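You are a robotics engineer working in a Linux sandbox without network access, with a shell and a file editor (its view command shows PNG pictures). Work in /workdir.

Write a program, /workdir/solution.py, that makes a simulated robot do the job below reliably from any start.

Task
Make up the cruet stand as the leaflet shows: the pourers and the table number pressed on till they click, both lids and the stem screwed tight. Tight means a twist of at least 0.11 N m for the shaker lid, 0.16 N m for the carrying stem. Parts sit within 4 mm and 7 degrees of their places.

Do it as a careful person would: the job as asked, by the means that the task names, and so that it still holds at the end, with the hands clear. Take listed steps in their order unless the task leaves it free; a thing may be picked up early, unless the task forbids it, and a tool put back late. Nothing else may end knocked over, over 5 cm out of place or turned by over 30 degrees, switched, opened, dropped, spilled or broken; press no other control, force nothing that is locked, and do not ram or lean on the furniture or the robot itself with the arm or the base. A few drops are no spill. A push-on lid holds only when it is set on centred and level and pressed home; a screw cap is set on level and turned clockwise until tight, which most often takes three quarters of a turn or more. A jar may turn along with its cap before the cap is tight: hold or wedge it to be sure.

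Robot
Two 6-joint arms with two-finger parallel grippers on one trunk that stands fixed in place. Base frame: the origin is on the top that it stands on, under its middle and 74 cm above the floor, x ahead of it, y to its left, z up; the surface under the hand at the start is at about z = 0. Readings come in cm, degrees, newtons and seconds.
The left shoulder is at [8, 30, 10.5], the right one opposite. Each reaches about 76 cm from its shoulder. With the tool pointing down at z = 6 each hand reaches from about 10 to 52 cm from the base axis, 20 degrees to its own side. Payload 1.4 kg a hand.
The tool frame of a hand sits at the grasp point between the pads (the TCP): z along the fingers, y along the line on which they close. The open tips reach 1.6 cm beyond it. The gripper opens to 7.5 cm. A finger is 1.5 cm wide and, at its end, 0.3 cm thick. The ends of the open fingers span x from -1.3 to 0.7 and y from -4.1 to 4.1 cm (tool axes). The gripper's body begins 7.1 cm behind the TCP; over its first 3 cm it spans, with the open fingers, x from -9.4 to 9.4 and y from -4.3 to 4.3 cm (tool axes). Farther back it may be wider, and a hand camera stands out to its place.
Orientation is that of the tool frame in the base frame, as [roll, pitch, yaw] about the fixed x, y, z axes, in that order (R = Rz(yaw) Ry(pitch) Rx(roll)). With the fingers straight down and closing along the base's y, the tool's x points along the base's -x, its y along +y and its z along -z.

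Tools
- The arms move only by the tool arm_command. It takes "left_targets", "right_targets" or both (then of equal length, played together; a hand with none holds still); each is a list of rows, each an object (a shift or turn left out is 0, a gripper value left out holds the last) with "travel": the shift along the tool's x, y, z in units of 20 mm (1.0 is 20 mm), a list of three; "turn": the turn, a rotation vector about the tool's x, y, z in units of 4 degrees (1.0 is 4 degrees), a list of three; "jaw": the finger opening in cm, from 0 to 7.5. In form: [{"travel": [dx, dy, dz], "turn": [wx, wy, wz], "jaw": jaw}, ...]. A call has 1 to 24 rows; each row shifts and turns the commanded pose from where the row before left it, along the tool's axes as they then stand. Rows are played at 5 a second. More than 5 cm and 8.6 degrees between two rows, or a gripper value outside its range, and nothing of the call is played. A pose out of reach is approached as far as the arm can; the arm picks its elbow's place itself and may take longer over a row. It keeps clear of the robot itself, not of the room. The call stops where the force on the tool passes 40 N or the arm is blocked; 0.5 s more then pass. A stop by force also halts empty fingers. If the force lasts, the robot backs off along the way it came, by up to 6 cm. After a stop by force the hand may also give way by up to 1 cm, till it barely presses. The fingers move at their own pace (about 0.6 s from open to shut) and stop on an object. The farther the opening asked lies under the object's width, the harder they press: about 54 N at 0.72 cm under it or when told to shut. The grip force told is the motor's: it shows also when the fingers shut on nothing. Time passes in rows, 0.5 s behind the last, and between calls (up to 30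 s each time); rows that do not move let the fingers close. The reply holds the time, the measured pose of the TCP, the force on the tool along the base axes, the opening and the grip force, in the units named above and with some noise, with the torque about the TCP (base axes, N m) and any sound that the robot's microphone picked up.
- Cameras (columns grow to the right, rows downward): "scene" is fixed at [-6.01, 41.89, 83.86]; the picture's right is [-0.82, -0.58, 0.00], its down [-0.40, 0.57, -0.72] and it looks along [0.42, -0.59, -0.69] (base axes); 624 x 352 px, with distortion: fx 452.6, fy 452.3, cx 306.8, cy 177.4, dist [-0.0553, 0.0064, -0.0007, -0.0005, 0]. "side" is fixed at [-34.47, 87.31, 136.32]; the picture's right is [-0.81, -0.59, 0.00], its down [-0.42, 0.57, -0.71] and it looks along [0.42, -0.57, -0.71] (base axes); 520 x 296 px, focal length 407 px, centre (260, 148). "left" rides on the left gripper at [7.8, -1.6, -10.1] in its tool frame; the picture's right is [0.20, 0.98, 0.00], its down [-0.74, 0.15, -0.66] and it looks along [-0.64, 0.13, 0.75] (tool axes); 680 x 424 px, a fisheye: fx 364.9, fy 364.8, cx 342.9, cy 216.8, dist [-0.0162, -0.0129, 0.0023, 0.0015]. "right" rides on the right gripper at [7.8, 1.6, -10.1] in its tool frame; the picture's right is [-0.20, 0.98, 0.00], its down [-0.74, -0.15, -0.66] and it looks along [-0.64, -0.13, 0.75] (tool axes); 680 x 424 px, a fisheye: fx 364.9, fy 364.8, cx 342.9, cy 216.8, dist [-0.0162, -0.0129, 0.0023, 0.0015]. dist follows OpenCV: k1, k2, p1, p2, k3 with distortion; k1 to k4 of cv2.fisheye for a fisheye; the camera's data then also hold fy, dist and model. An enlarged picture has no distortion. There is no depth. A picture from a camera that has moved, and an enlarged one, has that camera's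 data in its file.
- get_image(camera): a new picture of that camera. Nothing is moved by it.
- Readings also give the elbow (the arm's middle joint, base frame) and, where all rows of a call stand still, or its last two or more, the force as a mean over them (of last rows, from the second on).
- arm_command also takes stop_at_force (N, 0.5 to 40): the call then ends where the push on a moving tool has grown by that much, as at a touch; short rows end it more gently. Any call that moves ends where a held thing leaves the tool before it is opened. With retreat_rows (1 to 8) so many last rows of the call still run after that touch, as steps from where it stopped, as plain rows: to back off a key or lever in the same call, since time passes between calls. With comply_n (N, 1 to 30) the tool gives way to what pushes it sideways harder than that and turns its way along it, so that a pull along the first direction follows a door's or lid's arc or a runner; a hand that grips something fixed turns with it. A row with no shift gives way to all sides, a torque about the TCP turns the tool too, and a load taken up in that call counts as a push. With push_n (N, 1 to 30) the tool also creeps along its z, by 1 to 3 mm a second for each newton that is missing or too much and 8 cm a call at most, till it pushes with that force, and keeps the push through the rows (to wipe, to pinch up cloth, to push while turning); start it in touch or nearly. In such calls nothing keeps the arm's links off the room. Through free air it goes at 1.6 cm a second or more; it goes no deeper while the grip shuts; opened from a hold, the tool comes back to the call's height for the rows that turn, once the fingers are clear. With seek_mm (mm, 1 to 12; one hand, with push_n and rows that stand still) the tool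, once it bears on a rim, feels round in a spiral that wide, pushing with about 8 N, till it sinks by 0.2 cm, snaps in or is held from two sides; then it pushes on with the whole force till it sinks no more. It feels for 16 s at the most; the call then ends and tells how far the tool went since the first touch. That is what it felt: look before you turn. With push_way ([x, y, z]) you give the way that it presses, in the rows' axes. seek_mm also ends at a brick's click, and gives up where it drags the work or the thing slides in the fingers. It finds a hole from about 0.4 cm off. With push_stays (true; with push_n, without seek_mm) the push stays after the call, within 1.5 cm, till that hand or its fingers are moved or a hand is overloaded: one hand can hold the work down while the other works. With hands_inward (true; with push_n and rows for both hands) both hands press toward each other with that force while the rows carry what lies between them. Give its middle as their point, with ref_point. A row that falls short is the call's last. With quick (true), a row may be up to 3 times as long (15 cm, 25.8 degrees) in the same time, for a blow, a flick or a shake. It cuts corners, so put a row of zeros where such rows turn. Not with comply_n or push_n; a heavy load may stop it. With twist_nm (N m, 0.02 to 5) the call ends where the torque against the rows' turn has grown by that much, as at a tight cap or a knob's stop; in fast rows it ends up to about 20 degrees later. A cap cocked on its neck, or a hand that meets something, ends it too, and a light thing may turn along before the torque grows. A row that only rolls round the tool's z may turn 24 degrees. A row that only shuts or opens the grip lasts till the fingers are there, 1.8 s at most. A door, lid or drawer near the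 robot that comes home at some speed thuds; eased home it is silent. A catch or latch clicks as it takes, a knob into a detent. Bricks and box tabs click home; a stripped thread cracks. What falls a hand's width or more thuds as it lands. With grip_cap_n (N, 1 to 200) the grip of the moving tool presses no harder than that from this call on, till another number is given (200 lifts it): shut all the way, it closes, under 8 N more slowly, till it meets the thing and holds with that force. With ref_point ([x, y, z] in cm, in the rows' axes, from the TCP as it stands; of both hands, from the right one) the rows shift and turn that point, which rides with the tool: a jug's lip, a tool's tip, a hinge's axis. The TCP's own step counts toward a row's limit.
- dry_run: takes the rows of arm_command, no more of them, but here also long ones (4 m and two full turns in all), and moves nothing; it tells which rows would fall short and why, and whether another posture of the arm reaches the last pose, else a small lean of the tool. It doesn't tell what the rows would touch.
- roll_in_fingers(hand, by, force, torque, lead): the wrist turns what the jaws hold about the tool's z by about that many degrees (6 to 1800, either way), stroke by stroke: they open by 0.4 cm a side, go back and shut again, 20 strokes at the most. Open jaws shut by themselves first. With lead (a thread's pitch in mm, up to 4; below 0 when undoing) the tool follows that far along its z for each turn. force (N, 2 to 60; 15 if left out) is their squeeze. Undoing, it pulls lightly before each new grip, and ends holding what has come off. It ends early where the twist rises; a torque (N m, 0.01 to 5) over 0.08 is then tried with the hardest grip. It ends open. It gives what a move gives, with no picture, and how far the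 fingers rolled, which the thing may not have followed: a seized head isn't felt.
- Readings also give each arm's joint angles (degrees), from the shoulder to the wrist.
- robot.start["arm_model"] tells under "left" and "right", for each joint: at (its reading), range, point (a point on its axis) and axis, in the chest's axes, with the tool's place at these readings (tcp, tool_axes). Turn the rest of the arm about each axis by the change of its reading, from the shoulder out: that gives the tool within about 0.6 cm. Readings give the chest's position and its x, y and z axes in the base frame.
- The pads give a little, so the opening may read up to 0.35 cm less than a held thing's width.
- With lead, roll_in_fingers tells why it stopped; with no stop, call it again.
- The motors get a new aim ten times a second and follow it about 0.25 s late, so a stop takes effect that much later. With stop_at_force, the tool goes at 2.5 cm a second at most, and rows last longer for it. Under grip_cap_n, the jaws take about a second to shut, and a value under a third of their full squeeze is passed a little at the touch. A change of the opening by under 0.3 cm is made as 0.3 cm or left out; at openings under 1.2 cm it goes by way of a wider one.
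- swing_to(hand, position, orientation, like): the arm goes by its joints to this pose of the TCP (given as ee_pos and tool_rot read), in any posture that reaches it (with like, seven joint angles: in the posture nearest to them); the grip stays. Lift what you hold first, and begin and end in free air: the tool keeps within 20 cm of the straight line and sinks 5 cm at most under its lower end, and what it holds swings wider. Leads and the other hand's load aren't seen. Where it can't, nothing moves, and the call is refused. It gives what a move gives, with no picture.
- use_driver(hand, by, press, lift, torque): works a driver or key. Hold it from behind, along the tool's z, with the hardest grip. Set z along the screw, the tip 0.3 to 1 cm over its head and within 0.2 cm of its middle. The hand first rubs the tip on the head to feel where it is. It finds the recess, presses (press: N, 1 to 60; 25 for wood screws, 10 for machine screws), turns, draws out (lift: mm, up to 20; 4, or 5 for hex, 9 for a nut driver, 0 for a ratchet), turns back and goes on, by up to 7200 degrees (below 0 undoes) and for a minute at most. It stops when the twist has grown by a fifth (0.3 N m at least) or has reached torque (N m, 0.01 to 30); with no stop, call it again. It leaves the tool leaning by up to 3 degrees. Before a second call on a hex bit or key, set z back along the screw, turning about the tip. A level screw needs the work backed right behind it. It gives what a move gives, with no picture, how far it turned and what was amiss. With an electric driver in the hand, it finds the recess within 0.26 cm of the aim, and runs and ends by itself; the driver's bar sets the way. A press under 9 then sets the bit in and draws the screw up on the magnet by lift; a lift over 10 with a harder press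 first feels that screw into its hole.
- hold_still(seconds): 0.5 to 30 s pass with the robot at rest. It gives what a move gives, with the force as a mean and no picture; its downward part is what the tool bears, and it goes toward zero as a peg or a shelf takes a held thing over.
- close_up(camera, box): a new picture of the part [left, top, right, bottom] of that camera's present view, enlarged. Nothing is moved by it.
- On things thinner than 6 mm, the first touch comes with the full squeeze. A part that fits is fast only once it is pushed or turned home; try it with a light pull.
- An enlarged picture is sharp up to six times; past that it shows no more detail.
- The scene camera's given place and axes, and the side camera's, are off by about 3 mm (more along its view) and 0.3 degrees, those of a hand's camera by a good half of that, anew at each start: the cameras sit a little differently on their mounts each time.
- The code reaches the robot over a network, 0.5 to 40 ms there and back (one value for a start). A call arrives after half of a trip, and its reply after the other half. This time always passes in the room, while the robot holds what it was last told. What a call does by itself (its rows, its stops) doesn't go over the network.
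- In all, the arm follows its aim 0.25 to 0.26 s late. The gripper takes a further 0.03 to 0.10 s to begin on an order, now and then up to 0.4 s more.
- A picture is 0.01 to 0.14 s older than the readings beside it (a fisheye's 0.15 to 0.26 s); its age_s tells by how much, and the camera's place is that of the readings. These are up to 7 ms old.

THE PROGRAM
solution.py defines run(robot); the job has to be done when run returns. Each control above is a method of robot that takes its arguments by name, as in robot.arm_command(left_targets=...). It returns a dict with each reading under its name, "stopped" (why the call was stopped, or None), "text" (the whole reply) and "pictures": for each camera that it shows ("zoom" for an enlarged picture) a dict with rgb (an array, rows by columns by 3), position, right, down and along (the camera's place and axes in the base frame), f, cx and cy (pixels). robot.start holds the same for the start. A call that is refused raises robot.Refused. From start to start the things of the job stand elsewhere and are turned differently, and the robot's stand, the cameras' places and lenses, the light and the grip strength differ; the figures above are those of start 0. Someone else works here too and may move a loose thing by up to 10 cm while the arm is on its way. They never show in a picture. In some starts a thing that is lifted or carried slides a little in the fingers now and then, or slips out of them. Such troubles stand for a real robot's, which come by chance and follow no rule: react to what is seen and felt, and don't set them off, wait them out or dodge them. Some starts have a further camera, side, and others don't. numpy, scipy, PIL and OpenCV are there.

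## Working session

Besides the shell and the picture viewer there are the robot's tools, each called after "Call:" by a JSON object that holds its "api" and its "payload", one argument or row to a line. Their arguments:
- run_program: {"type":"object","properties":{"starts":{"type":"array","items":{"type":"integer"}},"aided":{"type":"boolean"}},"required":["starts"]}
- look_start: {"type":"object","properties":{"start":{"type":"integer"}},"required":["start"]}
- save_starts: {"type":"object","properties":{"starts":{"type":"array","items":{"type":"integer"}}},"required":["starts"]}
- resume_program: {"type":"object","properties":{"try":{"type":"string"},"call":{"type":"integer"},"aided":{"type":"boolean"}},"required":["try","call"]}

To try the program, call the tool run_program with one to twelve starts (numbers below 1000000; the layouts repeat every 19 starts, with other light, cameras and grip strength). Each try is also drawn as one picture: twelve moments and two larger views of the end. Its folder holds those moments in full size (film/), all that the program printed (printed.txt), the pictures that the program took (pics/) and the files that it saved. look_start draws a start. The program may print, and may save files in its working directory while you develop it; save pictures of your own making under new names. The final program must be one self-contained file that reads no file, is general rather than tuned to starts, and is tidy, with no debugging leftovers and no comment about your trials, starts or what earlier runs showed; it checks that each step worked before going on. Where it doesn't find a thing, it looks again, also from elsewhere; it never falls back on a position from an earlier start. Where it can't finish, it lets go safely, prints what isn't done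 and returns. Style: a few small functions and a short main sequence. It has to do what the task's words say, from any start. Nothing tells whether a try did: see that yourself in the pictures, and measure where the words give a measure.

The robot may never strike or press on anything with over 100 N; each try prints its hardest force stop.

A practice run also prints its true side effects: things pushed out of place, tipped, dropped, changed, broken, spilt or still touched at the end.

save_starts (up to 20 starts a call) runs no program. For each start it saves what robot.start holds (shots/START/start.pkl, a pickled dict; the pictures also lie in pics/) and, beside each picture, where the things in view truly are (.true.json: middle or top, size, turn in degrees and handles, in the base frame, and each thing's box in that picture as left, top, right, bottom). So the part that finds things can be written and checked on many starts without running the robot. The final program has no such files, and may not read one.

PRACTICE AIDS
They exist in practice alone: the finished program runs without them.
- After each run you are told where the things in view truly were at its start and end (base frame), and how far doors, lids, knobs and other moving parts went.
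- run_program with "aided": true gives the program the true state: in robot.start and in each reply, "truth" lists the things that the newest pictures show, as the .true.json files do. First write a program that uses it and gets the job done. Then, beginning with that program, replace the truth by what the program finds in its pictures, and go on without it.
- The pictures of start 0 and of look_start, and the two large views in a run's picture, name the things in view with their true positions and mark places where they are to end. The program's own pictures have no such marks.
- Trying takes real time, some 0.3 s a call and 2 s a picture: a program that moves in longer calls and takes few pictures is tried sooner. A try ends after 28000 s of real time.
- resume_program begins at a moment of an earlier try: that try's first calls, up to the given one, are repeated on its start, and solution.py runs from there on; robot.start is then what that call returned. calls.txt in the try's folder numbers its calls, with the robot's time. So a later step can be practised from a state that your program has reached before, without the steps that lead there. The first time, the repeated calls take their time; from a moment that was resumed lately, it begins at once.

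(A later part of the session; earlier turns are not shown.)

```bash
cd /workdir; cat src/m2_shapes.py src/m3_see.py
```

```text
# ---------------------------------------------------------------- models of the things

# How the logarithms of red, green and blue change when a thing of that colour is entered across its outline.
COLOURS = dict(plain=(0, 0, 0), steel=(0, 0, 0), plate=(0, 0, 0), glaze=(0, 0, 0), paper=(0, 0, 0), yellow=(.5, .5, -1), red=(1, -1, 0), green=(-1, 1, 0),
               white=(.33, .33, .33), black=(-.33, -.33, -.33), wood=(.6, -1, -.3), tray=(0, -.3, -.7), hand=(0, 0, 0))
POLARITY = np.array(list(COLOURS.values()), np.float32)
BACKDROPS = np.isin([*COLOURS, 'table'], ['tray', 'paper', 'table'])

Mesh = namedtuple('Mesh', 'quads normals quad_colours edges edge_colours')
Solid = namedtuple('Solid', 'radius low high x y half_x half_y wall', defaults=(0, 0, 0, 0, None))
Grip = namedtuple('Grip', 'height depth width floor yaws', defaults=(-np.inf, np.arange(0, 360, 15)))
Shape = namedtuple('Shape', 'mesh solids grip tilts turns socket', defaults=(None, (0,), 360, None))


def loft(colour, rings, T=np.eye(4), step=0.5):
    """Faces and edges of the surface through anticlockwise rings, listed from the bottom over the outside to the top."""
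    rings = apply(T, rings)
    V = np.concatenate([np.linspace(a, b, int(length(b - a).max() / step) + 1, endpoint=False)
                        for a, b in zip(rings, rings[1:])] + [rings[-1:]])
    W = np.roll(V, -1, 1)
    quads = np.stack([V[:-1], W[:-1], W[1:], V[1:]], 2)
    n = unit(np.cross(quads[:, :, 2] - quads[:, :, 0], quads[:, :, 3] - quads[:, :, 1]))
    edges = np.concatenate([np.stack([V[1:-1], W[1:-1], n[:-1], n[1:]], 2).reshape(-1, 4, 3),
                            np.stack([V[:-1], V[1:], n, np.roll(n, 1, 1)], 2).reshape(-1, 4, 3)])
    edges = edges[(length(edges[:, 0] - edges[:, 1]) > 1e-3) & (np.sum(edges[:, 2] * edges[:, 3], 1) < .99999)]
    c = list(COLOURS).index(colour)
    return Mesh(quads.reshape(-1, 4, 3), n.reshape(-1, 3), np.full(n[..., 0].size, c), edges, np.full(len(edges), c))


def lathe(colour, profile, T=np.eye(4), sides=32):
    a = np.arange(sides) * 2 * np.pi / sides
    circle = np.c_[np.cos(a), np.sin(a), 0 * a] * 2 / (1 + np.cos(np.pi / sides))
    return loft(colour, [r * circle + z * Z for r, z in profile], T)


def ring(colour, inner, outer, low, high, at):
    return lathe(colour, [(inner, low), (outer, low), (outer, high), (inner, high), (inner, low)], shift(*at))


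def slab(colour, half_x, half_y, profile, T=np.eye(4), step=0.5):
    """A rectangle swept with a profile of (corner radius, height); a radius of None closes the surface."""
    corners = np.array([[1, 1], [-1, 1], [-1, -1], [1, -1], [1, 1]]) * [half_x, half_y]
    centres, angles = [], []
    for k, (a, b) in enumerate(zip(corners, corners[1:])):
        side = np.linspace(a, b, int(length(b - a) / step) + 1, endpoint=False)
        centres += [a] * 6 + list(side)
        angles += list(np.linspace(k, k + 1, 6, endpoint=False)) + [k + 1] * len(side)
    centres, angles = np.c_[centres, np.zeros(len(centres))], np.array(angles) * np.pi / 2
    outward = np.c_[np.cos(angles), np.sin(angles), 0 * angles]
    return loft(colour, [(0 * centres if r is None else centres + r * outward) + z * Z for r, z in profile], T, 2 * step)


def merge(*meshes):
    return Mesh(*map(np.concatenate, zip(*meshes)))


def cruet(colour):
    profile = [(0, 0), (2.21, 0), (2.4, .21), (2.4, 6.1), (2.14, 7.2), (1.6, 8), (1.28, 8.8), (1.15, 9.6), (1.15, 10.6),
               (.85, 10.6), (.85, 8), (0, 8)]
    solids = [Solid(2.4, 0, 7.3), Solid(1.7, 0, 8.7), Solid(1.15, 0, 10.6)]
    return Shape(lathe(colour, profile), solids, Grip(5.2, .3, 4.8), (0, 90), 0)


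def shaker(colour):
    profile = [(0, 0), (1.72, 0), (1.9, .21), (1.9, 4.6), (1.7, 5), (1.42, 5.01), (1.42, 6), (1.2, 6), (1.2, 5), (0, 5)]
    return Shape(lathe(colour, profile), [Solid(1.9, 0, 5), Solid(1.45, 0, 6)], Grip(3.7, .7, 3.8), (0, 90), 0)


def socket(radius, height):
    return Shape(ring('plain', radius - .35, radius, 0, height, (0, 0)), [Solid(radius, 0, height)])


def finger(side):
    """A finger whose pad lies in the plane y = 0."""
    sections = [(-6.3, .5, -9.4, .2, 2.6), (-5.1, .5, -9.4, .2, 2.6), (-3.4, .75, -5.5, .2, 1.6), (-2, .7, -3.75, .17, 1.1),
                (-1, .7, -2.65, .04, .7), (1.56, .67, -.52, 0, .27)]
    rings = []
    for z, front, back, inner, outer in sections:
        low, high = sorted([side * inner, side * outer])
        corners = np.array([[front, low, z], [front, high, z], [back, high, z], [back, low, z], [front, low, z]])
        rings.append(np.concatenate([np.linspace(a, b, n, endpoint=False)
                                     for a, b, n in zip(corners, corners[1:], (2, 10, 2, 10))]))
    return loft('hand', rings + [0 * rings[-1] + rings[-1].mean(0)])


RINGS = dict(yellow=(3, 6.2, 2.55), red=(3, -6.2, 2.55), white=(-3.8, 6.2, 2.05), black=(-3.8, -6.2, 2.05),
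             green=(-4, 0, 1.75))
STUD = (3, 0)
STAND = Shape(
    merge(slab('plate', 4.1, 7.1, [(None, .3), (2.9, .3), (2.9, .9), (None, .9)]),
          lathe('steel', [(1.1, .9), (1.1, 1.3), (.3, 1.3), (.3, 2.6), (0, 2.6)], shift(*STUD), 20),
          *[ring(colour, r, r + .35, .9, 2.5, (x, y)) for colour, (x, y, r) in RINGS.items()]),
    [Solid(2.9, 0, .9, 0, 0, 4.1, 7.1), Solid(.3, 0, 2.6, *STUD)]
    + [Solid(r + .17, 0, 2.5, x, y, wall=.17) for x, y, r in RINGS.values()])
HOLDER = Shape(
    merge(lathe('green', [(0, 0), (1.45, 0), (1.6, .2), (1.6, 4.4), (1.27, 4.4), (1.27, 3), (0, 3)]),
          lathe('plain', [(0, 3), (1.15, 3), (1.15, 6.5), (0, 6.5)], sides=12)),
    [Solid(1.6, 0, 4.4), Solid(1.2, 0, 6.6)], Grip(3.6, .8, 3.2), (0, 90), 0)
LID = Shape(
    lathe('steel', [(0, 0), (1.9, 0), (1.9, 1), (1.76, 1.4), (1.53, 1.7), (.8, 1.87), (0, 1.9)]),
    [Solid(1.9, 0, 1.9)], Grip(.75, 1.2, 3.8, .1), (0, 180), 0)
STEM = Shape(
    merge(lathe('steel', [(0, 0), (1.15, 0), (1.15, 1.9), (.49, 2.45), (.49, 9.9)]),
          lathe('wood', [(0, 9.9), (1.05, 9.9), (1.4, 10.4), (1.4, 12.7), (1.05, 13.1), (0, 13.1)]),
          lathe('steel', [(.38, 13.1), (.38, 14.1), (.25, 14.3), (0, 14.3)], sides=20)),
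    [Solid(1.15, 0, 2.2), Solid(.5, 0, 14.3), Solid(1.4, 9.9, 13.1)], Grip(11.5, .3, 2.8), (0, 89), 0,
    socket(1.5, 1.8))
POURER = Shape(
    merge(lathe('black', [(0, 0), (.65, 0), (.76, .3), (.76, 1.45), (1.25, 1.451), (1.25, 2.45), (0, 2.5)]),
          lathe('steel', [(.26, 2.5), (.26, 4.2)], sides=16), lathe('plain', [(.26, 4.2), (.7, 5.5), (0, 5.6)], sides=8)),
    [Solid(.76, 0, 2), Solid(1.25, 1.45, 2.5), Solid(.7, 2, 5.6)], Grip(2, 1.1, 2.4, 1.6), (0, 90), 0,
    socket(1.2, 1.4))
NUMBER = Shape(
    merge(lathe('red', [(0, 0), (1.2, 0), (1.2, 1.5), (.9, 1.64), (0, 1.64)]),
          slab('red', .16, 2.15, [(None, 1.64), (.05, 1.64), (.05, 5), (None, 5)])),
    [Solid(1.2, 0, 1.6), Solid(.05, 1.6, 5, 0, 0, .16, 2.15)], Grip(2.3, 1.15, 4.4, yaws=np.array([0, 180])), (0, 105))
TRAY = Shape(slab('tray', 14.3, 11.8, [(None, 0), (1.7, 0), (1.7, .95), (1.3, .95), (1.3, .4), (None, .4)], step=1),
             [Solid(1.7, 0, .4, 0, 0, 14.3, 11.8), Solid(1.5, 0, 1, 0, 0, 14.3, 11.8, .2)], turns=180)
LEAFLET = Shape(slab('paper', .1, 21.1, [(None, 0), (.02, 0), (.02, 30.5), (None, 30.5)], step=1),
                [Solid(.1, 0, 30.5, 0, 0, .2, 21)], None, (29,))
FINGERS = {side: Shape(finger(side), []) for side in (-1, 1)}
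PALM = slab('plain', 1, 4.3, [(None, -8.8), (.1, -8.8), (.1, -5.8), (None, -5.8)], shift(.3))


def row_of_balls(start, end, radius):
    return np.c_[np.linspace(start, end, n := int(length(np.subtract(end, start)) / max(radius, .6)) + 2), [radius] * n]


# Balls (x, y, z, radius) that fill a finger, the rest of the hand, and the links that carry it.
FINGER_BALLS = np.concatenate([row_of_balls((.7 - r, r, z), (back + r, r, z), r) for z, back, r in [
    (1.43, -.6, .15), (.8, -1.3, .21), (0, -2, .27), (-1, -2.7, .36), (-2, -3.8, .55), (-3.4, -5.6, .8),
    (-5.4, -9.4, 1.3)]])
HAND_BALLS = np.concatenate(
    [row_of_balls((x, -3.2, -7.8), (x, 3.2, -7.8), 1.4) for x in (-.7, -3.2, -5.6, -8.1)]
    + [row_of_balls((-4.4, 0, -11), (-4.4, 0, -17), 3.1), row_of_balls((-8.2, -2, -9.8), (-8.2, 2, -9.8), 1.4),
       row_of_balls((-1, 0, -11.5), (7, 0, -11.5), 1.5)])
LINK_BALLS = {0: row_of_balls((0, 0, -7), (0, 0, 0), 5), 1: row_of_balls((0, 0, 0), (0, 0, 26.4), 4.5),
              2: row_of_balls((3, 0, 5), (24.5, 0, 6), 4), 3: row_of_balls((7.4, 0, 0), (7.4, 0, 7), 3.5)}


# ---------------------------------------------------------------- pictures

class Picture:
    """A picture with its lens."""

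    def __init__(self, data):
        self.rgb = data['rgb'].astype(np.float32)
        self.size = np.array(self.rgb.shape[1::-1])
        self.focal = np.array([data['f'], data.get('fy', data['f'])])
        self.centre = np.array([data['cx'], data['cy']])
        self.model, self.dist = data.get('model'), data.get('dist')
        u, _, vt = np.linalg.svd(np.array([data['right'], data['down'], data['along']]).T)
        self.given = frame(u @ vt, data['position'])

    def project(self, Q):
        """Pixels of points in the camera's frame."""
        if self.model == 'fisheye':
            r = length(Q[..., :2]) + 1e-9
            angle = np.minimum(np.arctan2(r, Q[..., 2]), 1.4)
            xy = Q[..., :2] * (angle * np.polyval(np.r_[self.dist[::-1], 1], angle ** 2) / r)[..., None]
        else:
            xy = np.clip(Q[..., :2] / np.maximum(Q[..., 2:], 1e-3), -1.5, 1.5)
            if self.model:
                k1, k2, p1, p2, k3 = self.dist
                r2 = np.sum(xy * xy, -1, keepdims=True)
                xy = xy * (np.polyval([k3, k2, k1, 1], r2) + 2 * xy @ [[p2], [p1]]) + r2 * [p2, p1]
        return xy * self.focal + self.centre

    def inside(self, uv, border=0):
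        return ((uv > border) & (uv < self.size - 1 - border)).all(-1)

    def pixel(self, uv):
        """Index of the nearest pixels."""
        uv = np.clip(uv + .5, 0, self.size - 1).astype(int)
        return uv[..., 1], uv[..., 0]

    def render(self, placed, balls=np.zeros((0, 4))):
        """Distance and colour per pixel of (mesh, pose) pairs and of balls, all in the camera's frame."""
        outlines, far, colours = [], [], []
        for mesh, T in placed:
            front = np.sum((inv(T)[:3, 3] - mesh.quads[:, 0]) * mesh.normals, 1) > 0
            Q = apply(T, mesh.quads[front])
            uv = self.project(Q)
            shown = (Q[..., 2].min(1) > 1) & (uv.max(1) > 0).all(1) & (uv.min(1) < self.size).all(1)
            outlines += list(uv[shown])
            far += list(length(Q[shown].mean(1)))
            colours += list(mesh.quad_colours[front][shown])
        balls = balls[balls[:, 2] > balls[:, 3]]
        across = unit(np.cross(balls[:, :3], Y))
        rim = balls[:, None, :3] + 1.1 * balls[:, None, 3:] * np.stack(
            [np.cos(a) * across + np.sin(a) * np.cross(unit(balls[:, :3]), across) for a in np.arange(10) * np.pi / 5], 1)
        outlines += list(self.project(rim))
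        far += list(length(balls[:, :3]) - balls[:, 3])
        face = np.full(self.rgb.shape[:2], -1, np.int32)
        for k in np.argsort(far)[::-1].tolist():
            cv2.fillConvexPoly(face, np.rint(outlines[k] * 16).astype(np.int32), k, 8, 4)
        return np.append(far, 1e3)[face], np.array(colours + [0] * len(balls) + [-1])[face]

    def outline(self, mesh, T, rendered=None):
        """The visible outline of a mesh: its points, their pixels, outward normals, colours and weights."""
        E = mesh.edges
        middle = (E[:, 0] + E[:, 1]) / 2
        sight = inv(T)[:3, 3] - middle
        keep = (np.sum(sight * E[:, 2], 1) * np.sum(sight * E[:, 3], 1) < 0) & (mesh.edge_colours > 0)
        E, points, colours = E[keep], middle[keep], mesh.edge_colours[keep]
        Q = apply(T, points)
        uv, far = self.project(Q), length(Q)
        along = self.project(apply(T, E[:, 1])) - self.project(apply(T, E[:, 0]))
        normals = unit(along[:, ::-1] * [1, -1])
        outward = self.project(apply(T, points + .01 * (E[:, 2] + E[:, 3]))) - uv
        normals *= np.sign(np.sum(normals * outward, 1))[:, None]
        keep = Q[:, 2] > 2
        if rendered:
            depth, colour = rendered
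            outer, inner = self.pixel(uv + 2.5 * normals), self.pixel(uv - 1.5 * normals)
            keep &= (self.inside(uv, 6) & (depth[outer] > far - .45) & (depth[inner] > far - 2)
                     & (colour[inner] == colours) & ((colour[outer] != colours) | (depth[outer] > far + 3)))
        return points[keep], uv[keep], normals[keep], colours[keep], np.minimum(length(along)[keep] / 4, 1.5)

    def motion(self, T, points):
        """Pixels that points of a body move per degree and per cm of the body's own turn and shift."""
        steps = np.concatenate([np.radians(np.cross(np.eye(3)[:, None], points)), np.eye(3)[:, None] + 0 * points])
        return np.moveaxis(self.project(apply(T, points + steps / 1e3)) - self.project(apply(T, points)), 0, -1) * 1e3

    def edges(self, uv, normals, colours, reach):
        """Offsets along the normals, and strengths, of the four likeliest edges of the right colour at each point."""
        offsets = np.arange(-reach - 2, reach + 2.01, .5)
        profile = 0
        for aside in (-1.5, 0, 1.5):
            at = ((uv + aside * normals[:, ::-1] * [1, -1])[:, None] + offsets[:, None] * normals[:, None])
            profile += cv2.remap(self.rgb, at.astype(np.float32), None, cv2.INTER_CUBIC, None, cv2.BORDER_REPLICATE) / 3
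        root = np.sqrt(np.maximum(profile, 0) + 12)
        steep = length(profile[:, 2:-6] - profile[:, 6:-2]) / (2 * root[:, 4:-4].mean(2))
        step, polarity = 2 * np.log(root[:, :-8] / root[:, 8:]), POLARITY[colours][:, None]
        agrees = np.sum(step * polarity, 2) / (length(step) * length(polarity) + .02)
        gate = np.where(polarity.any(2), np.clip(4 * agrees, 0, 1), 1)[:, 1:-1]
        a, b, c = steep[:, :-2], steep[:, 1:-1], steep[:, 2:]
        where = offsets[5:-5] + .5 * np.clip(.5 * (a - c) / np.minimum(a - 2 * b + c, -1e-6), -.5, .5)
        strength = np.where((b > a) & (b >= c), gate * b * b / (b * b + 1.44), 0)
        best = np.argsort(-strength, 1)[:, :4]
        return np.take_along_axis(where, best, 1), np.take_along_axis(strength, best, 1)

    def contrast(self, uv, normals, colours, gap):
        """From -0.3 to 1: how well the colour steps across the outline at each point."""
        if not hasattr(self, 'tints'):
            weights = np.where(POLARITY.any(1)[:, None], POLARITY, .33)
            self.tints = np.log(cv2.GaussianBlur(self.rgb, (0, 0), 1.2) + 12) @ weights.T
        step = self.tints[self.pixel(uv - gap * normals) + (colours,)] - self.tints[self.pixel(uv + gap * normals) + (colours,)]
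        return np.maximum(np.tanh(4 * np.where(POLARITY[colours].any(-1), step, np.abs(step))), -.3) * self.inside(uv)


def search(picture, uv, normals, colours, weights, motion):
    """Try out the main ways in which an outline may be off. Gives the best offset, and what stays free after it."""
    rng = np.random.default_rng(0)
    some = rng.choice(len(uv), min(len(uv), 300), False, weights / weights.sum())
    uv, normals, colours, motion = uv[some], normals[some], colours[some], motion[some]
    _, spread, ways = np.linalg.svd(np.concatenate(motion) / np.sqrt(len(uv)), full_matrices=False)
    count = min(np.sum(spread > 1), 8) if spread[0] > 2.5 else 0
    spread, ways = spread[:count], ways[:count]
    best = np.zeros((1, count))
    if count:
        tries = rng.normal(size=(int(np.clip(300 * spread[0], 1000, 5000)), count)) * 1.4
        for gap in np.geomspace(np.clip(spread[0] / 2, 3.5, 14), 2, 5 + 3 * (spread[0] > 8)):
            moved = uv + np.moveaxis(motion @ ways.T @ tries.T, 2, 0)
            score = picture.contrast(moved, normals, colours, gap).mean(1) - .003 * np.sum(tries ** 2, 1)
            best = tries[np.argsort(-score)[:30]]
            tries = np.r_[best, np.repeat(best, 20, 0) + rng.normal(size=(600, count)) * np.minimum((.6 * gap - .5) / spread, .5)]
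    return best[0] @ ways, np.eye(motion.shape[2]) - ways.T * np.maximum(1 - 1.5 / spread, 0) @ ways


def fit(picture, placed, others, balls, root):
    """Fit (mesh, pose) pairs to a picture. Each has seven unknowns, turn, shift and swelling, which are root @ u
    with u of unit variance. Gives u, what the picture tells of it, and each mesh's share of found outline."""
    roots = root.reshape(len(placed), 7, -1)
    u, trust = np.zeros(len(root)), np.ones(len(placed))
    for reach in 0, 8, 5, 4:
        now = [(mesh, nudge(T, (r @ u)[:6])) for (mesh, T), r in zip(placed, roots)]
        rendered = picture.render(now + others, balls)
        lines = [picture.outline(mesh, T, rendered) for mesh, T in now]
        motion = np.concatenate([picture.motion(T, line[0]) @ r[:6] for (_, T), line, r in zip(now, lines, roots)])
        _, uv, normals, colours, weights = map(np.concatenate, zip(*lines))
        owner = np.repeat(np.arange(len(lines)), [len(line[0]) for line in lines])
        seen = np.bincount(owner, weights, len(placed))
        if len(uv) < 10:
            return 0 * u, np.zeros_like(root), 0 * seen, 0 * seen
        if reach == 0:
            free = np.eye(len(u))
            for group in [owner >= 0] + [owner == k for k in np.argsort(-seen) if seen[k] > 8]:
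                step, rest = search(picture, (uv + motion @ u)[group], normals[group], colours[group], weights[group],
                                    motion[group] @ free)
                u, free = u + free @ step, free @ rest
            continue
        offsets, strengths = picture.edges(uv, normals, colours, reach)
        rows = np.einsum('ij,ijk->ik', normals, motion) + roots[owner, 6]
        offsets += (rows @ u - roots[owner, 6] @ u)[:, None]
        for blur in np.geomspace(reach / 2.5, max(reach / 6, .7), 6):
            likely = strengths * np.exp(-.5 * ((offsets - (rows @ u)[:, None]) / blur) ** 2)
            share = likely / (likely.sum(1, keepdims=True) + .1) * (weights * trust[owner])[:, None] / (2 * blur) ** 2
            told = rows.T * share.sum(1) @ rows
            u = np.linalg.solve(told + np.eye(len(u)), rows.T @ np.sum(share * offsets, 1))
        found = np.bincount(owner, weights * likely.max(1), len(placed)) / (seen + 1e-6)
        trust = np.clip(found * 10 - 1.2, 0, 1) * np.clip(seen / 10 - .5, 0, 1) if reach < 8 else trust
    return u, told, found, seen
```

```bash
cd /workdir; cat src/m4_world.py src/m5_plan.py
```

```text
# ---------------------------------------------------------------- what is known of the room

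class Belief:
    """A Kalman filter over the errors of all bodies."""

    def __init__(self):
        self.cov, self.bodies = np.zeros((0, 0)), []

    def add(self, body, spread):
        slot = slice(len(self.cov), len(self.cov) + len(spread))
        self.cov = np.pad(self.cov, (0, len(spread)))
        self.cov[slot, slot] = np.diag(np.square(spread))
        self.bodies.append(body)
        return slot

    def whiten(self, rows, noise):
        """The root of a measurement's covariance, and the gain from the whitened measurement to the errors."""
        root = np.linalg.cholesky(rows @ self.cov @ rows.T + np.diag(np.square(noise)))
        return root, np.linalg.solve(root, rows @ self.cov).T

    def update(self, gain, u, share):
        self.cov -= gain @ share @ gain.T
        step = gain @ u
        for body in self.bodies:
            body.correct(step[body.slot])

    def transform(self, slot, rows):
        self.cov[slot] = rows @ self.cov
        self.cov[:, slot] = self.cov @ rows.T


def spread(turn, at):
    return np.r_[np.ones(3) * turn, np.ones(3) * at]


class Body:
    """Something rigid whose pose on its parent is estimated."""

    def __init__(self, parent, local, doubt, shape=None, name=''):
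        self.parent, self.local, self.shape, self.name = parent, local, shape, name
        self.belief = parent.belief if parent else Belief()
        self.slot = self.belief.add(self, doubt)

    @property
    def T(self):
        return self.parent.T @ self.local if self.parent else self.local

    def correct(self, step):
        self.local = nudge(self.local, step)

    def motion(self):
        """How the errors turn and shift this body in the room."""
        rows = self.parent.motion() if self.parent else np.zeros((6, len(self.belief.cov)))
        rows[:, self.slot] += adjoint(self.T)
        return rows

    def error(self, other):
        """How the errors turn and shift this body, in its own axes, against another."""
        return adjoint(inv(self.T)) @ (self.motion() - other.motion())

    def doubt(self, other):
        rows = self.error(other)
        return rows @ self.belief.cov @ rows.T

    def loosen(self, turn, at):
        self.belief.cov[self.slot, self.slot] += np.diag(spread(turn, at) ** 2)

    def attach(self, parent):
        self.belief.transform(self.slot, self.error(parent))
        self.parent, self.local = parent, inv(parent.T) @ self.T

    def put(self, parent, local, turn, at):
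        """Forget what was known of this body and start again from a pose."""
        self.belief.transform(self.slot, np.zeros((6, len(self.belief.cov))))
        self.parent, self.local = parent, local
        self.loosen(turn, at)

    def constrain(self, other, misfit, noise):
        """Take in that misfit(pose on the other body) is about zero."""
        T = inv(other.T) @ self.T
        slope = np.array([misfit(nudge(T, step)) - misfit(T) for step in np.eye(6) / 1e3]).T * 1e3
        root, gain = self.belief.whiten(slope @ self.error(other), noise)
        self.belief.update(gain, np.linalg.solve(root, -misfit(T)), np.eye(len(root)))

    def distance(self, points):
        """From points to this body's solids; under zero within them."""
        P, nearest = apply(inv(self.T), points), np.full(len(points), 99.0)
        corners = self.shape.mesh.quads[::7, 0]
        near = ((P > corners.min(0) - 9) & (P < corners.max(0) + 9)).all(1)
        P = P[near]
        for s in self.shape.solids:
            x, y = np.abs(P[:, 0] - s.x) - s.half_x, np.abs(P[:, 1] - s.y) - s.half_y
            flat = outside(x, y) - s.radius
            flat = np.abs(flat) - s.wall if s.wall else flat
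            nearest[near] = np.minimum(nearest[near], outside(flat, np.maximum(s.low - P[:, 2], P[:, 2] - s.high)))
        return nearest


def outside(a, b):
    return np.hypot(np.maximum(a, 0), np.maximum(b, 0)) + np.minimum(np.maximum(a, b), 0)


def read_pose(reply, hand):
    return frame(Rotation.from_euler('xyz', reply[hand + '_tool_rot'], degrees=True).as_matrix(), reply[hand + '_ee_pos'])


class Arm(Body):
    """An arm whose joints differ from their readings by an offset, a slope, their play and a slow drift."""
    PLAY = np.array([.22, .22, .22, .22, .22, .42])
    STIFFNESS = np.radians([80, 80, 80, 10, 10, 10])
    DRIFT = .4

    def __init__(self, robot, table, name):
        super().__init__(table, None, np.repeat([2, .6, .08, self.DRIFT], 6), name=name)
        self.robot, self.errors = robot, np.r_[np.zeros(12), self.PLAY, np.zeros(6)]
        self.base = np.r_[robot.start['arm_model'][name]['point'][0][:2], robot.start['chest position'][2]]
        self.fingers = {side: Body(self, np.eye(4), spread(.1, .02), shape) for side, shape in FINGERS.items()}
        self.read, self.lag = inverse(self.base, read_pose(robot.start, name)), np.zeros(6)
        self.held, self.home = None, forward(self.base, np.array([np.sign(self.base[1]) * 25, -20, 15, 70, 0, 0]))[-1]
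        self.sense(robot.start)
        self.aim = self.given
        self.mount = inv(self.given) @ Picture(robot.start['pictures'][name]).given
        self.camera = Body(self, self.mount, spread(.17, (.13, .13, .22)), name=name)

    def terms(self, read, lag):
        return np.hstack([np.eye(6), np.diag((read - [0, 30, -10, 55, 0, 0]) / 40), np.diag(lag), np.eye(6)])

    @property
    def q(self):
        return self.read + self.terms(self.read, self.lag) @ self.errors

    @property
    def T(self):
        return forward(self.base, self.q)[-1]

    def correct(self, step):
        self.errors += step

    def motion(self):
        joints = np.array([adjoint(T)[:, :3] @ axis for T, axis in zip(forward(self.base, self.q), AXES)]).T
        rows = np.zeros((6, len(self.belief.cov)))
        rows[:, self.slot] = joints @ self.terms(self.read, self.lag)
        return rows

    def drift(self, travel):
        keep, slot = np.exp(-travel / 50), slice(self.slot.stop - 6, self.slot.stop)
        self.errors[-6:] *= keep
        self.belief.transform(slot, np.eye(len(self.belief.cov))[slot] * keep)
        self.belief.cov[slot, slot] += np.eye(6) * self.DRIFT ** 2 * (1 - keep ** 2)

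    def sense(self, reply, corners=()):
        """Take in the readings after a move that went by these joint readings."""
        self.reply, self.given, self.jaw = reply, read_pose(reply, self.name), reply[self.name + '_grip_width']
        travel = 0
        for read in [*corners, inverse(self.base, self.given)]:
            self.lag = np.clip(self.lag - (read - self.read) / self.PLAY, -1, 1)
            travel, self.read = travel + length(read - self.read), read
        self.drift(travel)
        for side, finger in self.fingers.items():
            finger.local = shift(y=side * self.jaw / 2)

    def reading_for(self, q, lag):
        return q - self.terms(q - self.errors[:6], lag) @ self.errors

    def play(self, poses, corners=(), touching=False, **options):
        """Command poses, given as they would be read. In free air the aim is then taken to be where the tool is."""
        steps = change(np.concatenate([[self.aim], poses[:-1]]), poses)
        rows = [dict(travel=list(step[3:] / 2), turn=list(step[:3] / 4)) for step in steps]
        for first in range(0, len(rows), 24):
            reply = self.robot.arm_command(**{self.name + '_targets': rows[first:first + 24]}, **options)
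            if reply['stopped']:
                corners, touching = (), False
                break
        self.sense(reply, corners)
        self.aim = poses[-1] if touching else self.given
        return reply

    def follow(self, corners, pace=2.5):
        """Move by the joints through true joint angles."""
        ways = np.diff([self.q, *corners], axis=0)
        reads = [self.reading_for(q, -np.clip(way / self.PLAY, -1, 1)) for q, way in zip(corners, ways)]
        poses = []
        for a, b in zip([self.read] + reads, reads):
            fine = forward(self.base, np.linspace(a, b, 9))[-1]
            steps = change(fine[:-1], fine[1:])
            count = int(12 * max(length(steps[:, 3:]).max() / pace, length(steps[:, :3]).max() / 7.5)) + 2
            eased = (1 - np.cos(np.linspace(0, np.pi, count + 1)[1:, None])) / 2
            poses += list(forward(self.base, a + eased * (b - a))[-1])
        reply = self.play(np.array(poses + poses[-1:]), reads[:-1])
        if reply['stopped']:
            raise Trouble(f"the {self.name} arm was stopped: {reply['stopped']}")

    def line(self, goal, pace=.6, turn=5, pivot=None, press=None, **options):
        """Move the tool, or a point that rides with it, straight to a true pose. With press, the joints' aims are
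        set off so that the tool comes to bear straight down with that many newtons."""
        offset = inv(self.T) @ (self.T if pivot is None else pivot)
        step = change(self.T @ offset, goal @ offset)
        count = int(max(length(step[3:]) / pace, length(step[:3]) / turn, 0 if press is None else 3)) + 1
        shares = np.r_[np.arange(1, count + 1) / count, 1][:, None]
        q = inverse(self.base, nudge(self.T @ offset, shares * step) @ inv(offset))
        reads = np.array([self.reading_for(a, np.clip(self.lag - (a - self.q) / self.PLAY, -1, 1)) for a in q])
        if press is not None:
            *links, tool = forward(self.base, q)
            at = (tool @ offset)[:, :3, 3]
            levers = np.array([np.cross(T[:, :3, :3] @ axis, at - T[:, :3, 3])[:, 2] for T, axis in zip(links, AXES)]).T
            ramp = np.minimum(shares * count / 4, 1)
            reads += (1 - ramp) * (inverse(self.base, self.aim) - self.read) - ramp * press * levers / 100 / self.STIFFNESS
        return self.play(forward(self.base, reads)[-1], touching=press is not None, **options)

    def settle(self, goal, way):
        """Come to a pose with every joint turning as it will when the tool goes on in that way, so that no play is left."""
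        q = inverse(self.base, goal)
        back = inverse(self.base, shift(*-way) @ goal) - q
        self.follow([q + np.where(back < -.15, np.minimum(back, -.9), np.maximum(back, .9)), q], pace=.8)

    def grip(self, jaw, force=200):
        rows = [dict(jaw=float(jaw)), {}, {}]
        self.sense(self.robot.arm_command(**{self.name + '_targets': rows}, grip_cap_n=force))

    def balls(self, q, jaw, fingers=True):
        """Balls (x, y, z, radius) that fill the hand, what it holds, and the links, at these joint angles."""
        hand = [(FINGER_BALLS + [0, jaw / 2, 0, 0]) * [1, side, 1, 1] for side in (-1, 1) if fingers]
        hand += [[[*self.mount[:3, 3] - 1.3 * self.mount[:3, 2], 2]], HAND_BALLS]
        if self.held and fingers:
            skin = self.held.shape.mesh.quads[:, 0]
            hand.append(np.pad(apply(self.held.local, skin[::len(skin) // 90 | 1]), ((0, 0), (0, 1))))
        frames = forward(self.base, q)
        groups = [(frames[-1], np.concatenate(hand))] + [(frames[i], balls) for i, balls in LINK_BALLS.items()]
        placed = [balls[:, :3] @ np.swapaxes(T[..., :3, :3], -1, -2) + T[..., None, :3, 3] for T, balls in groups]
        centres, radii = np.concatenate(placed, -2), np.concatenate([balls[:, 3:] for _, balls in groups])
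        return np.concatenate([centres, np.broadcast_to(radii, centres.shape[:-1] + (1,))], -1)


class Room:
    """The robot, its cameras and the things on the table."""

    def __init__(self, robot):
        self.robot, self.things = robot, []
        self.table = Body(None, np.eye(4), np.zeros(6))
        self.arms = [Arm(robot, self.table, name) for name in ('left', 'right')]
        self.fixed = [Body(self.table, Picture(data).given, spread(.3, (.3, .3, .5)), name=name)
                      for name, data in robot.start['pictures'].items() if name in ('scene', 'side')]
        self.lenses = {name: Picture(data) for name, data in robot.start['pictures'].items()}

    def other(self, arm):
        return self.arms[arm is self.arms[0]]

    def view(self, camera, picture):
        """The estimated pose from which a picture was taken."""
        if camera in self.fixed:
            return camera.T @ inv(self.lenses[camera.name].given) @ picture.given
        return camera.T @ inv(camera.parent.given @ camera.parent.mount) @ picture.given

    def snap(self, camera, at=None, half=8):
        """A new picture; enlarged, if a point is given, to about half cm round it. None if that is not in view."""
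        if at is None:
            return Picture(self.robot.get_image(camera=camera.name)['pictures'][camera.name])
        lens, Q = self.lenses[camera.name], apply(inv(camera.T), at)
        uv, reach = lens.project(Q), max(half * lens.focal[0] / length(Q), 24)
        if Q[2] < 0 or not lens.inside(uv, 10):
            return None
        box = np.clip([uv - reach, uv + reach], 0, lens.size).astype(int).ravel().tolist()
        return Picture(self.robot.close_up(camera=camera.name, box=box)['pictures']['zoom'])

    def stage(self, camera, picture):
        """The bodies in a picture with their meshes and poses, and what else hides them, in the camera's frame."""
        back, bodies = inv(self.view(camera, picture)), []
        for body in self.things + [finger for arm in self.arms for finger in arm.fingers.values()]:
            Q = apply(back @ body.T, body.shape.mesh.quads[::11, 0])
            if np.any((Q[:, 2] > 1) & picture.inside(picture.project(Q), -20)):
                bodies.append(body)
        balls = np.concatenate([arm.balls(arm.q, 0, False) for arm in self.arms if arm is not camera.parent])
        return (bodies, [(body.shape.mesh, back @ body.T) for body in bodies],
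                [(PALM, back @ arm.T) for arm in self.arms], np.c_[apply(back, balls[:, :3]), balls[:, 3]])

    def look(self, camera, at=None, half=8, picture=None):
        """Correct the belief by a picture. Gives, for each body that should be well in view, how much of it was found."""
        picture = picture or self.snap(camera, at, half)
        bodies, placed, others, balls = self.stage(camera, picture) if picture else [[]] * 4
        if not bodies:
            return {}
        rows = np.concatenate([np.pad(body.error(camera), ((0, 1), (0, 0))) for body in bodies])
        noise = np.concatenate([np.r_[spread(.15, .02 + .0004 * length(T[:3, 3])),
                                      .4 + .015 * picture.focal[0] / length(T[:3, 3])] for _, T in placed])
        root, gain = camera.belief.whiten(rows, noise)
        u, told, found, seen = fit(picture, placed, others, balls, root)
        camera.belief.update(gain, u, np.eye(len(u)) - inv(np.eye(len(u)) + told))
        DBG.looked(self, camera, picture, bodies, found, seen, u)  # dbg
        return {body: share for body, share, amount in zip(bodies, found, seen) if amount > 10}


# ---------------------------------------------------------------- planning

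def gaps(room, arm, q, jaw, ignore=(), graded=False, alone=False):
    """The room left, at each row of joint angles, to the table, each thing, the other arm and the arm itself.
    Graded, it is counted in units of the error to be expected, which grows away from the fingertips."""
    balls = arm.balls(q, jaw)
    points, radii = balls[..., :3].reshape(-1, 3), balls[..., 3].ravel()
    tip = forward(arm.base, q[0])[-1] @ shift(z=1.6)
    scale = np.minimum(.2 + .06 * length(balls[0, :, :3] - tip[:3, 3]), 1.4) if graded else 1
    found = [np.where(radii < 4.4, points[:, 2], 99)]
    found += [thing.distance(points) for thing in room.things if thing is not arm.held and thing not in ignore]
    if not alone:
        other = room.other(arm)
        theirs, apart = other.balls(other.q, other.jaw)[::2], np.full(len(points), 99.0)
        near = cdist(points, theirs[::5, :3]).min(1) < 20
        apart[near] = (cdist(points[near], theirs[:, :3]) - theirs[:, 3]).min(1) - 1
        found.append(apart)
    found = ((np.array(found) - radii).reshape(len(found), len(q), -1) / scale).min(2).T
    lens, links = balls[:, 2 * len(FINGER_BALLS), None], balls[:, -sum(map(len, LINK_BALLS.values())):-len(LINK_BALLS[3])]
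    return np.c_[found, (length(links[..., :3] - lens[..., :3]) - links[..., 3] - lens[..., 3]).min(1)]


def effort(room, arm, poses, jaw, ignore=(), alone=True):
    """The cost of each run of tool poses (the last axis of runs but two): infinite if it collides or is out of reach."""
    q = inverse(arm.base, poses)
    spare = joint_room(q).min(-1)
    cost, able = np.full(spare.shape, np.inf), (spare > 4) & (np.abs(np.diff(q, axis=-2)).max((-1, -2), initial=0) < 60)
    if able.any():
        free = gaps(room, arm, q[able].reshape(-1, 6), jaw, ignore, True, alone).reshape(able.sum(), q.shape[-2], -1).min(1)
        cost[able] = np.where(free.min(1) > .4, 3 * np.exp(-free.clip(0)).sum(1) + 2 * np.exp(-spare[able] / 8), np.inf)
    return cost


def route(room, arm, goal):
    """Corners of a free joint path to a pose, found in a random road map. What is held upright stays so."""
    rng = np.random.default_rng(0)
    ends = np.array([arm.q, inverse(arm.base, goal)])
    upright = arm.held and (tilt(forward(arm.base, ends)[-1] @ arm.held.local) < 15).all()
    at_ends, tips = gaps(room, arm, ends, arm.jaw), forward(arm.base, ends)[-1][:, :3, 3]

    def allowed(q):
        T = forward(arm.base, q)[-1]
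        gone = cdist(T[:, :3, 3], tips) + cdist(q, ends) / 8
        need = np.minimum(at_ends - .25 + .12 * gone[..., None], 2.5).min(1)
        fine = (gaps(room, arm, q, arm.jaw) > need).all(1) & (joint_room(q) > min(3, joint_room(ends).min() - .1))
        return fine & (tilt(T @ arm.held.local) < 17) if upright else fine

    def passable(a, b):
        return allowed(np.linspace(a, b, int(length(b - a) / 2.5) + 3)).all()

    if at_ends[1, -2] < 1:
        return None
    if passable(*ends):
        return ends[1:]
    nodes = ends
    for scatter in .6, 1, 1.5, 2.2:
        blend = ends[0] + np.clip(rng.uniform(-.4, 1.4, (150, 1)), 0, 1) * (ends[1] - ends[0])
        T = forward(arm.base, blend)[-1]
        T[:, :3, :3] = spin(Z, rng.normal(0, 15 * scatter, 150))[:, :3, :3] @ T[:, :3, :3]
        T[:, :3, 3] += scatter * rng.normal([-2, 0, 7], [4, 4, 4], (150, 3))
        fresh = np.r_[inverse(arm.base, T), blend + scatter * rng.normal([0, -8, 0, -5, 0, 0], 10, (150, 6))]
        nodes = np.r_[nodes, rng.permutation(fresh[allowed(fresh)])[:60]]
        cost, tried = cdist(nodes * [1, 1, 1, .7, .5, .4], nodes * [1, 1, 1, .7, .5, .4]) + 4, set()
        for _ in range(250):
            before, path = dijkstra(cost, indices=1, return_predecessors=True)[1], [0]
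            if before[0] < 0:
                break
            while path[-1] != 1:
                path.append(before[path[-1]])
            blocked = next(((a, b) for a, b in zip(path, path[1:]) if (a, b) not in tried
                            and not (passable(nodes[a], nodes[b]) and not tried.add((a, b)))), None)
            if not blocked:
                return nodes[path[1:]]
            cost[blocked] = cost[blocked[::-1]] = np.inf


def travel(room, arm, goal, may_ask=True):
    """Go to a pose. The other arm is drawn back if it is in the way."""
    if length(change(arm.T, goal)) < .3:
        return
    corners = route(room, arm, goal)
    if corners is None and may_ask:
        travel(room, room.other(arm), room.other(arm).home, False)
        corners = route(room, arm, goal)
    if corners is None:
        raise Trouble(f'no free way for the {arm.name} arm')
    arm.follow(corners, pace=2 if arm.held else 3.5)


LEANS = np.r_[np.arange(-40, 81, 5), 90, 100, 110]


def grasps(part, leans=LEANS, T=np.eye(4)):
    """Tool poses in a part's frame, by lean and yaw. If it lies at pose T, one yaw closes the fingers level."""
    height, depth, _, yaws = part.shape.grip
    yaws = yaws + heading(T[2]) * (len(yaws) > 2)
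    return shift(z=height) @ leaning(yaws, np.reshape(leans, (-1, 1))) @ shift(-.15, 0, -depth)


def opening(part):
    return part.shape.grip.width + 1.7


def way_in(tool):
    """The direction in which a hand comes to a grasp."""
    return unit(tool[..., :3, 2] - .5 * Z)


def coming(tool, steps=(0, 1.5, 3, 5)):
    """The tool's poses on its way to a grasp."""
    return frame(np.eye(3), -way_in(tool)[..., None, :] * np.reshape(steps, (-1, 1))) @ tool[..., None, :, :]


def rising(tool, steps=(0, 2, 4.5)):
    return shift(z=np.array(steps)) @ tool[..., None, :, :]


def viewpoint(room, arm, target, busy=()):
    """A pose from which an arm's camera sees a point well. If the other arm is busy at the given poses, it keeps out
    of their way and looks across that arm's line of sight."""
    yaw, lean, far = np.array(list(itertools.product(range(-150, 151, 15), (5, 20, 35), (26, 34, 42)))).T
    tools = leaning(yaw, lean)
    eyes = tools @ arm.mount
    tools[:, :3, 3] = target - far[:, None] * (eyes[:, :3, :3] @ unit(np.array([0, -.22, 1]))) - eyes[:, :3, 3]
    tools = np.r_[[arm.T], tools]
    cost = effort(room, arm, tools[:, None], 7.5, alone=not len(busy))
    tools, cost = tools[cost < np.inf], cost[cost < np.inf]
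    if not len(tools):
        return arm.T
    q, eyes, other = inverse(arm.base, tools), tools @ arm.mount, room.other(arm)
    sight = unit(target - eyes[:, :3, 3])
    lines = (target - sight[:, None] * np.linspace(3.5, 22, 14)[:, None]).reshape(-1, 3)
    clear = np.min([thing.distance(lines) for thing in room.things], 0).reshape(len(q), -1).min(1)
    aside = length(np.einsum('ijk,ij->ik', eyes[:, :3, :3], sight) - unit(np.array([0, -.22, 1])))
    cost += length(target - eyes[:, :3, 3]) / 25 + 60 * aside ** 4 + 3 * np.exp(-clear) + .6 * (length(q - arm.q) > 1)
    cost += 4 * np.exp(-gaps(room, arm, q, 7.5, alone=True).min(1) / 2.5)
    if len(busy):
        mine, theirs = arm.balls(q, 7.5)[:, ::3], other.balls(inverse(other.base, np.array(busy)), 5)
        some, hand = theirs[:, ::3].reshape(-1, 4), other.balls(other.q, other.jaw)
        apart = (cdist(mine[..., :3].reshape(-1, 3), some[:, :3]) - some[:, 3]).min(1).reshape(len(q), -1)
        clear = (cdist(lines, hand[:, :3]) - hand[:, 3]).min(1).reshape(len(q), -1).min(1)
        along = sight @ unit(target - other.camera.T[:3, 3])
        cost += 20 * np.exp(-(apart - mine[..., 3]).min(1) / 3) + 2 * np.exp(-clear.clip(0)) + 3 * along ** 2
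    return tools[cost.argmin()]
```

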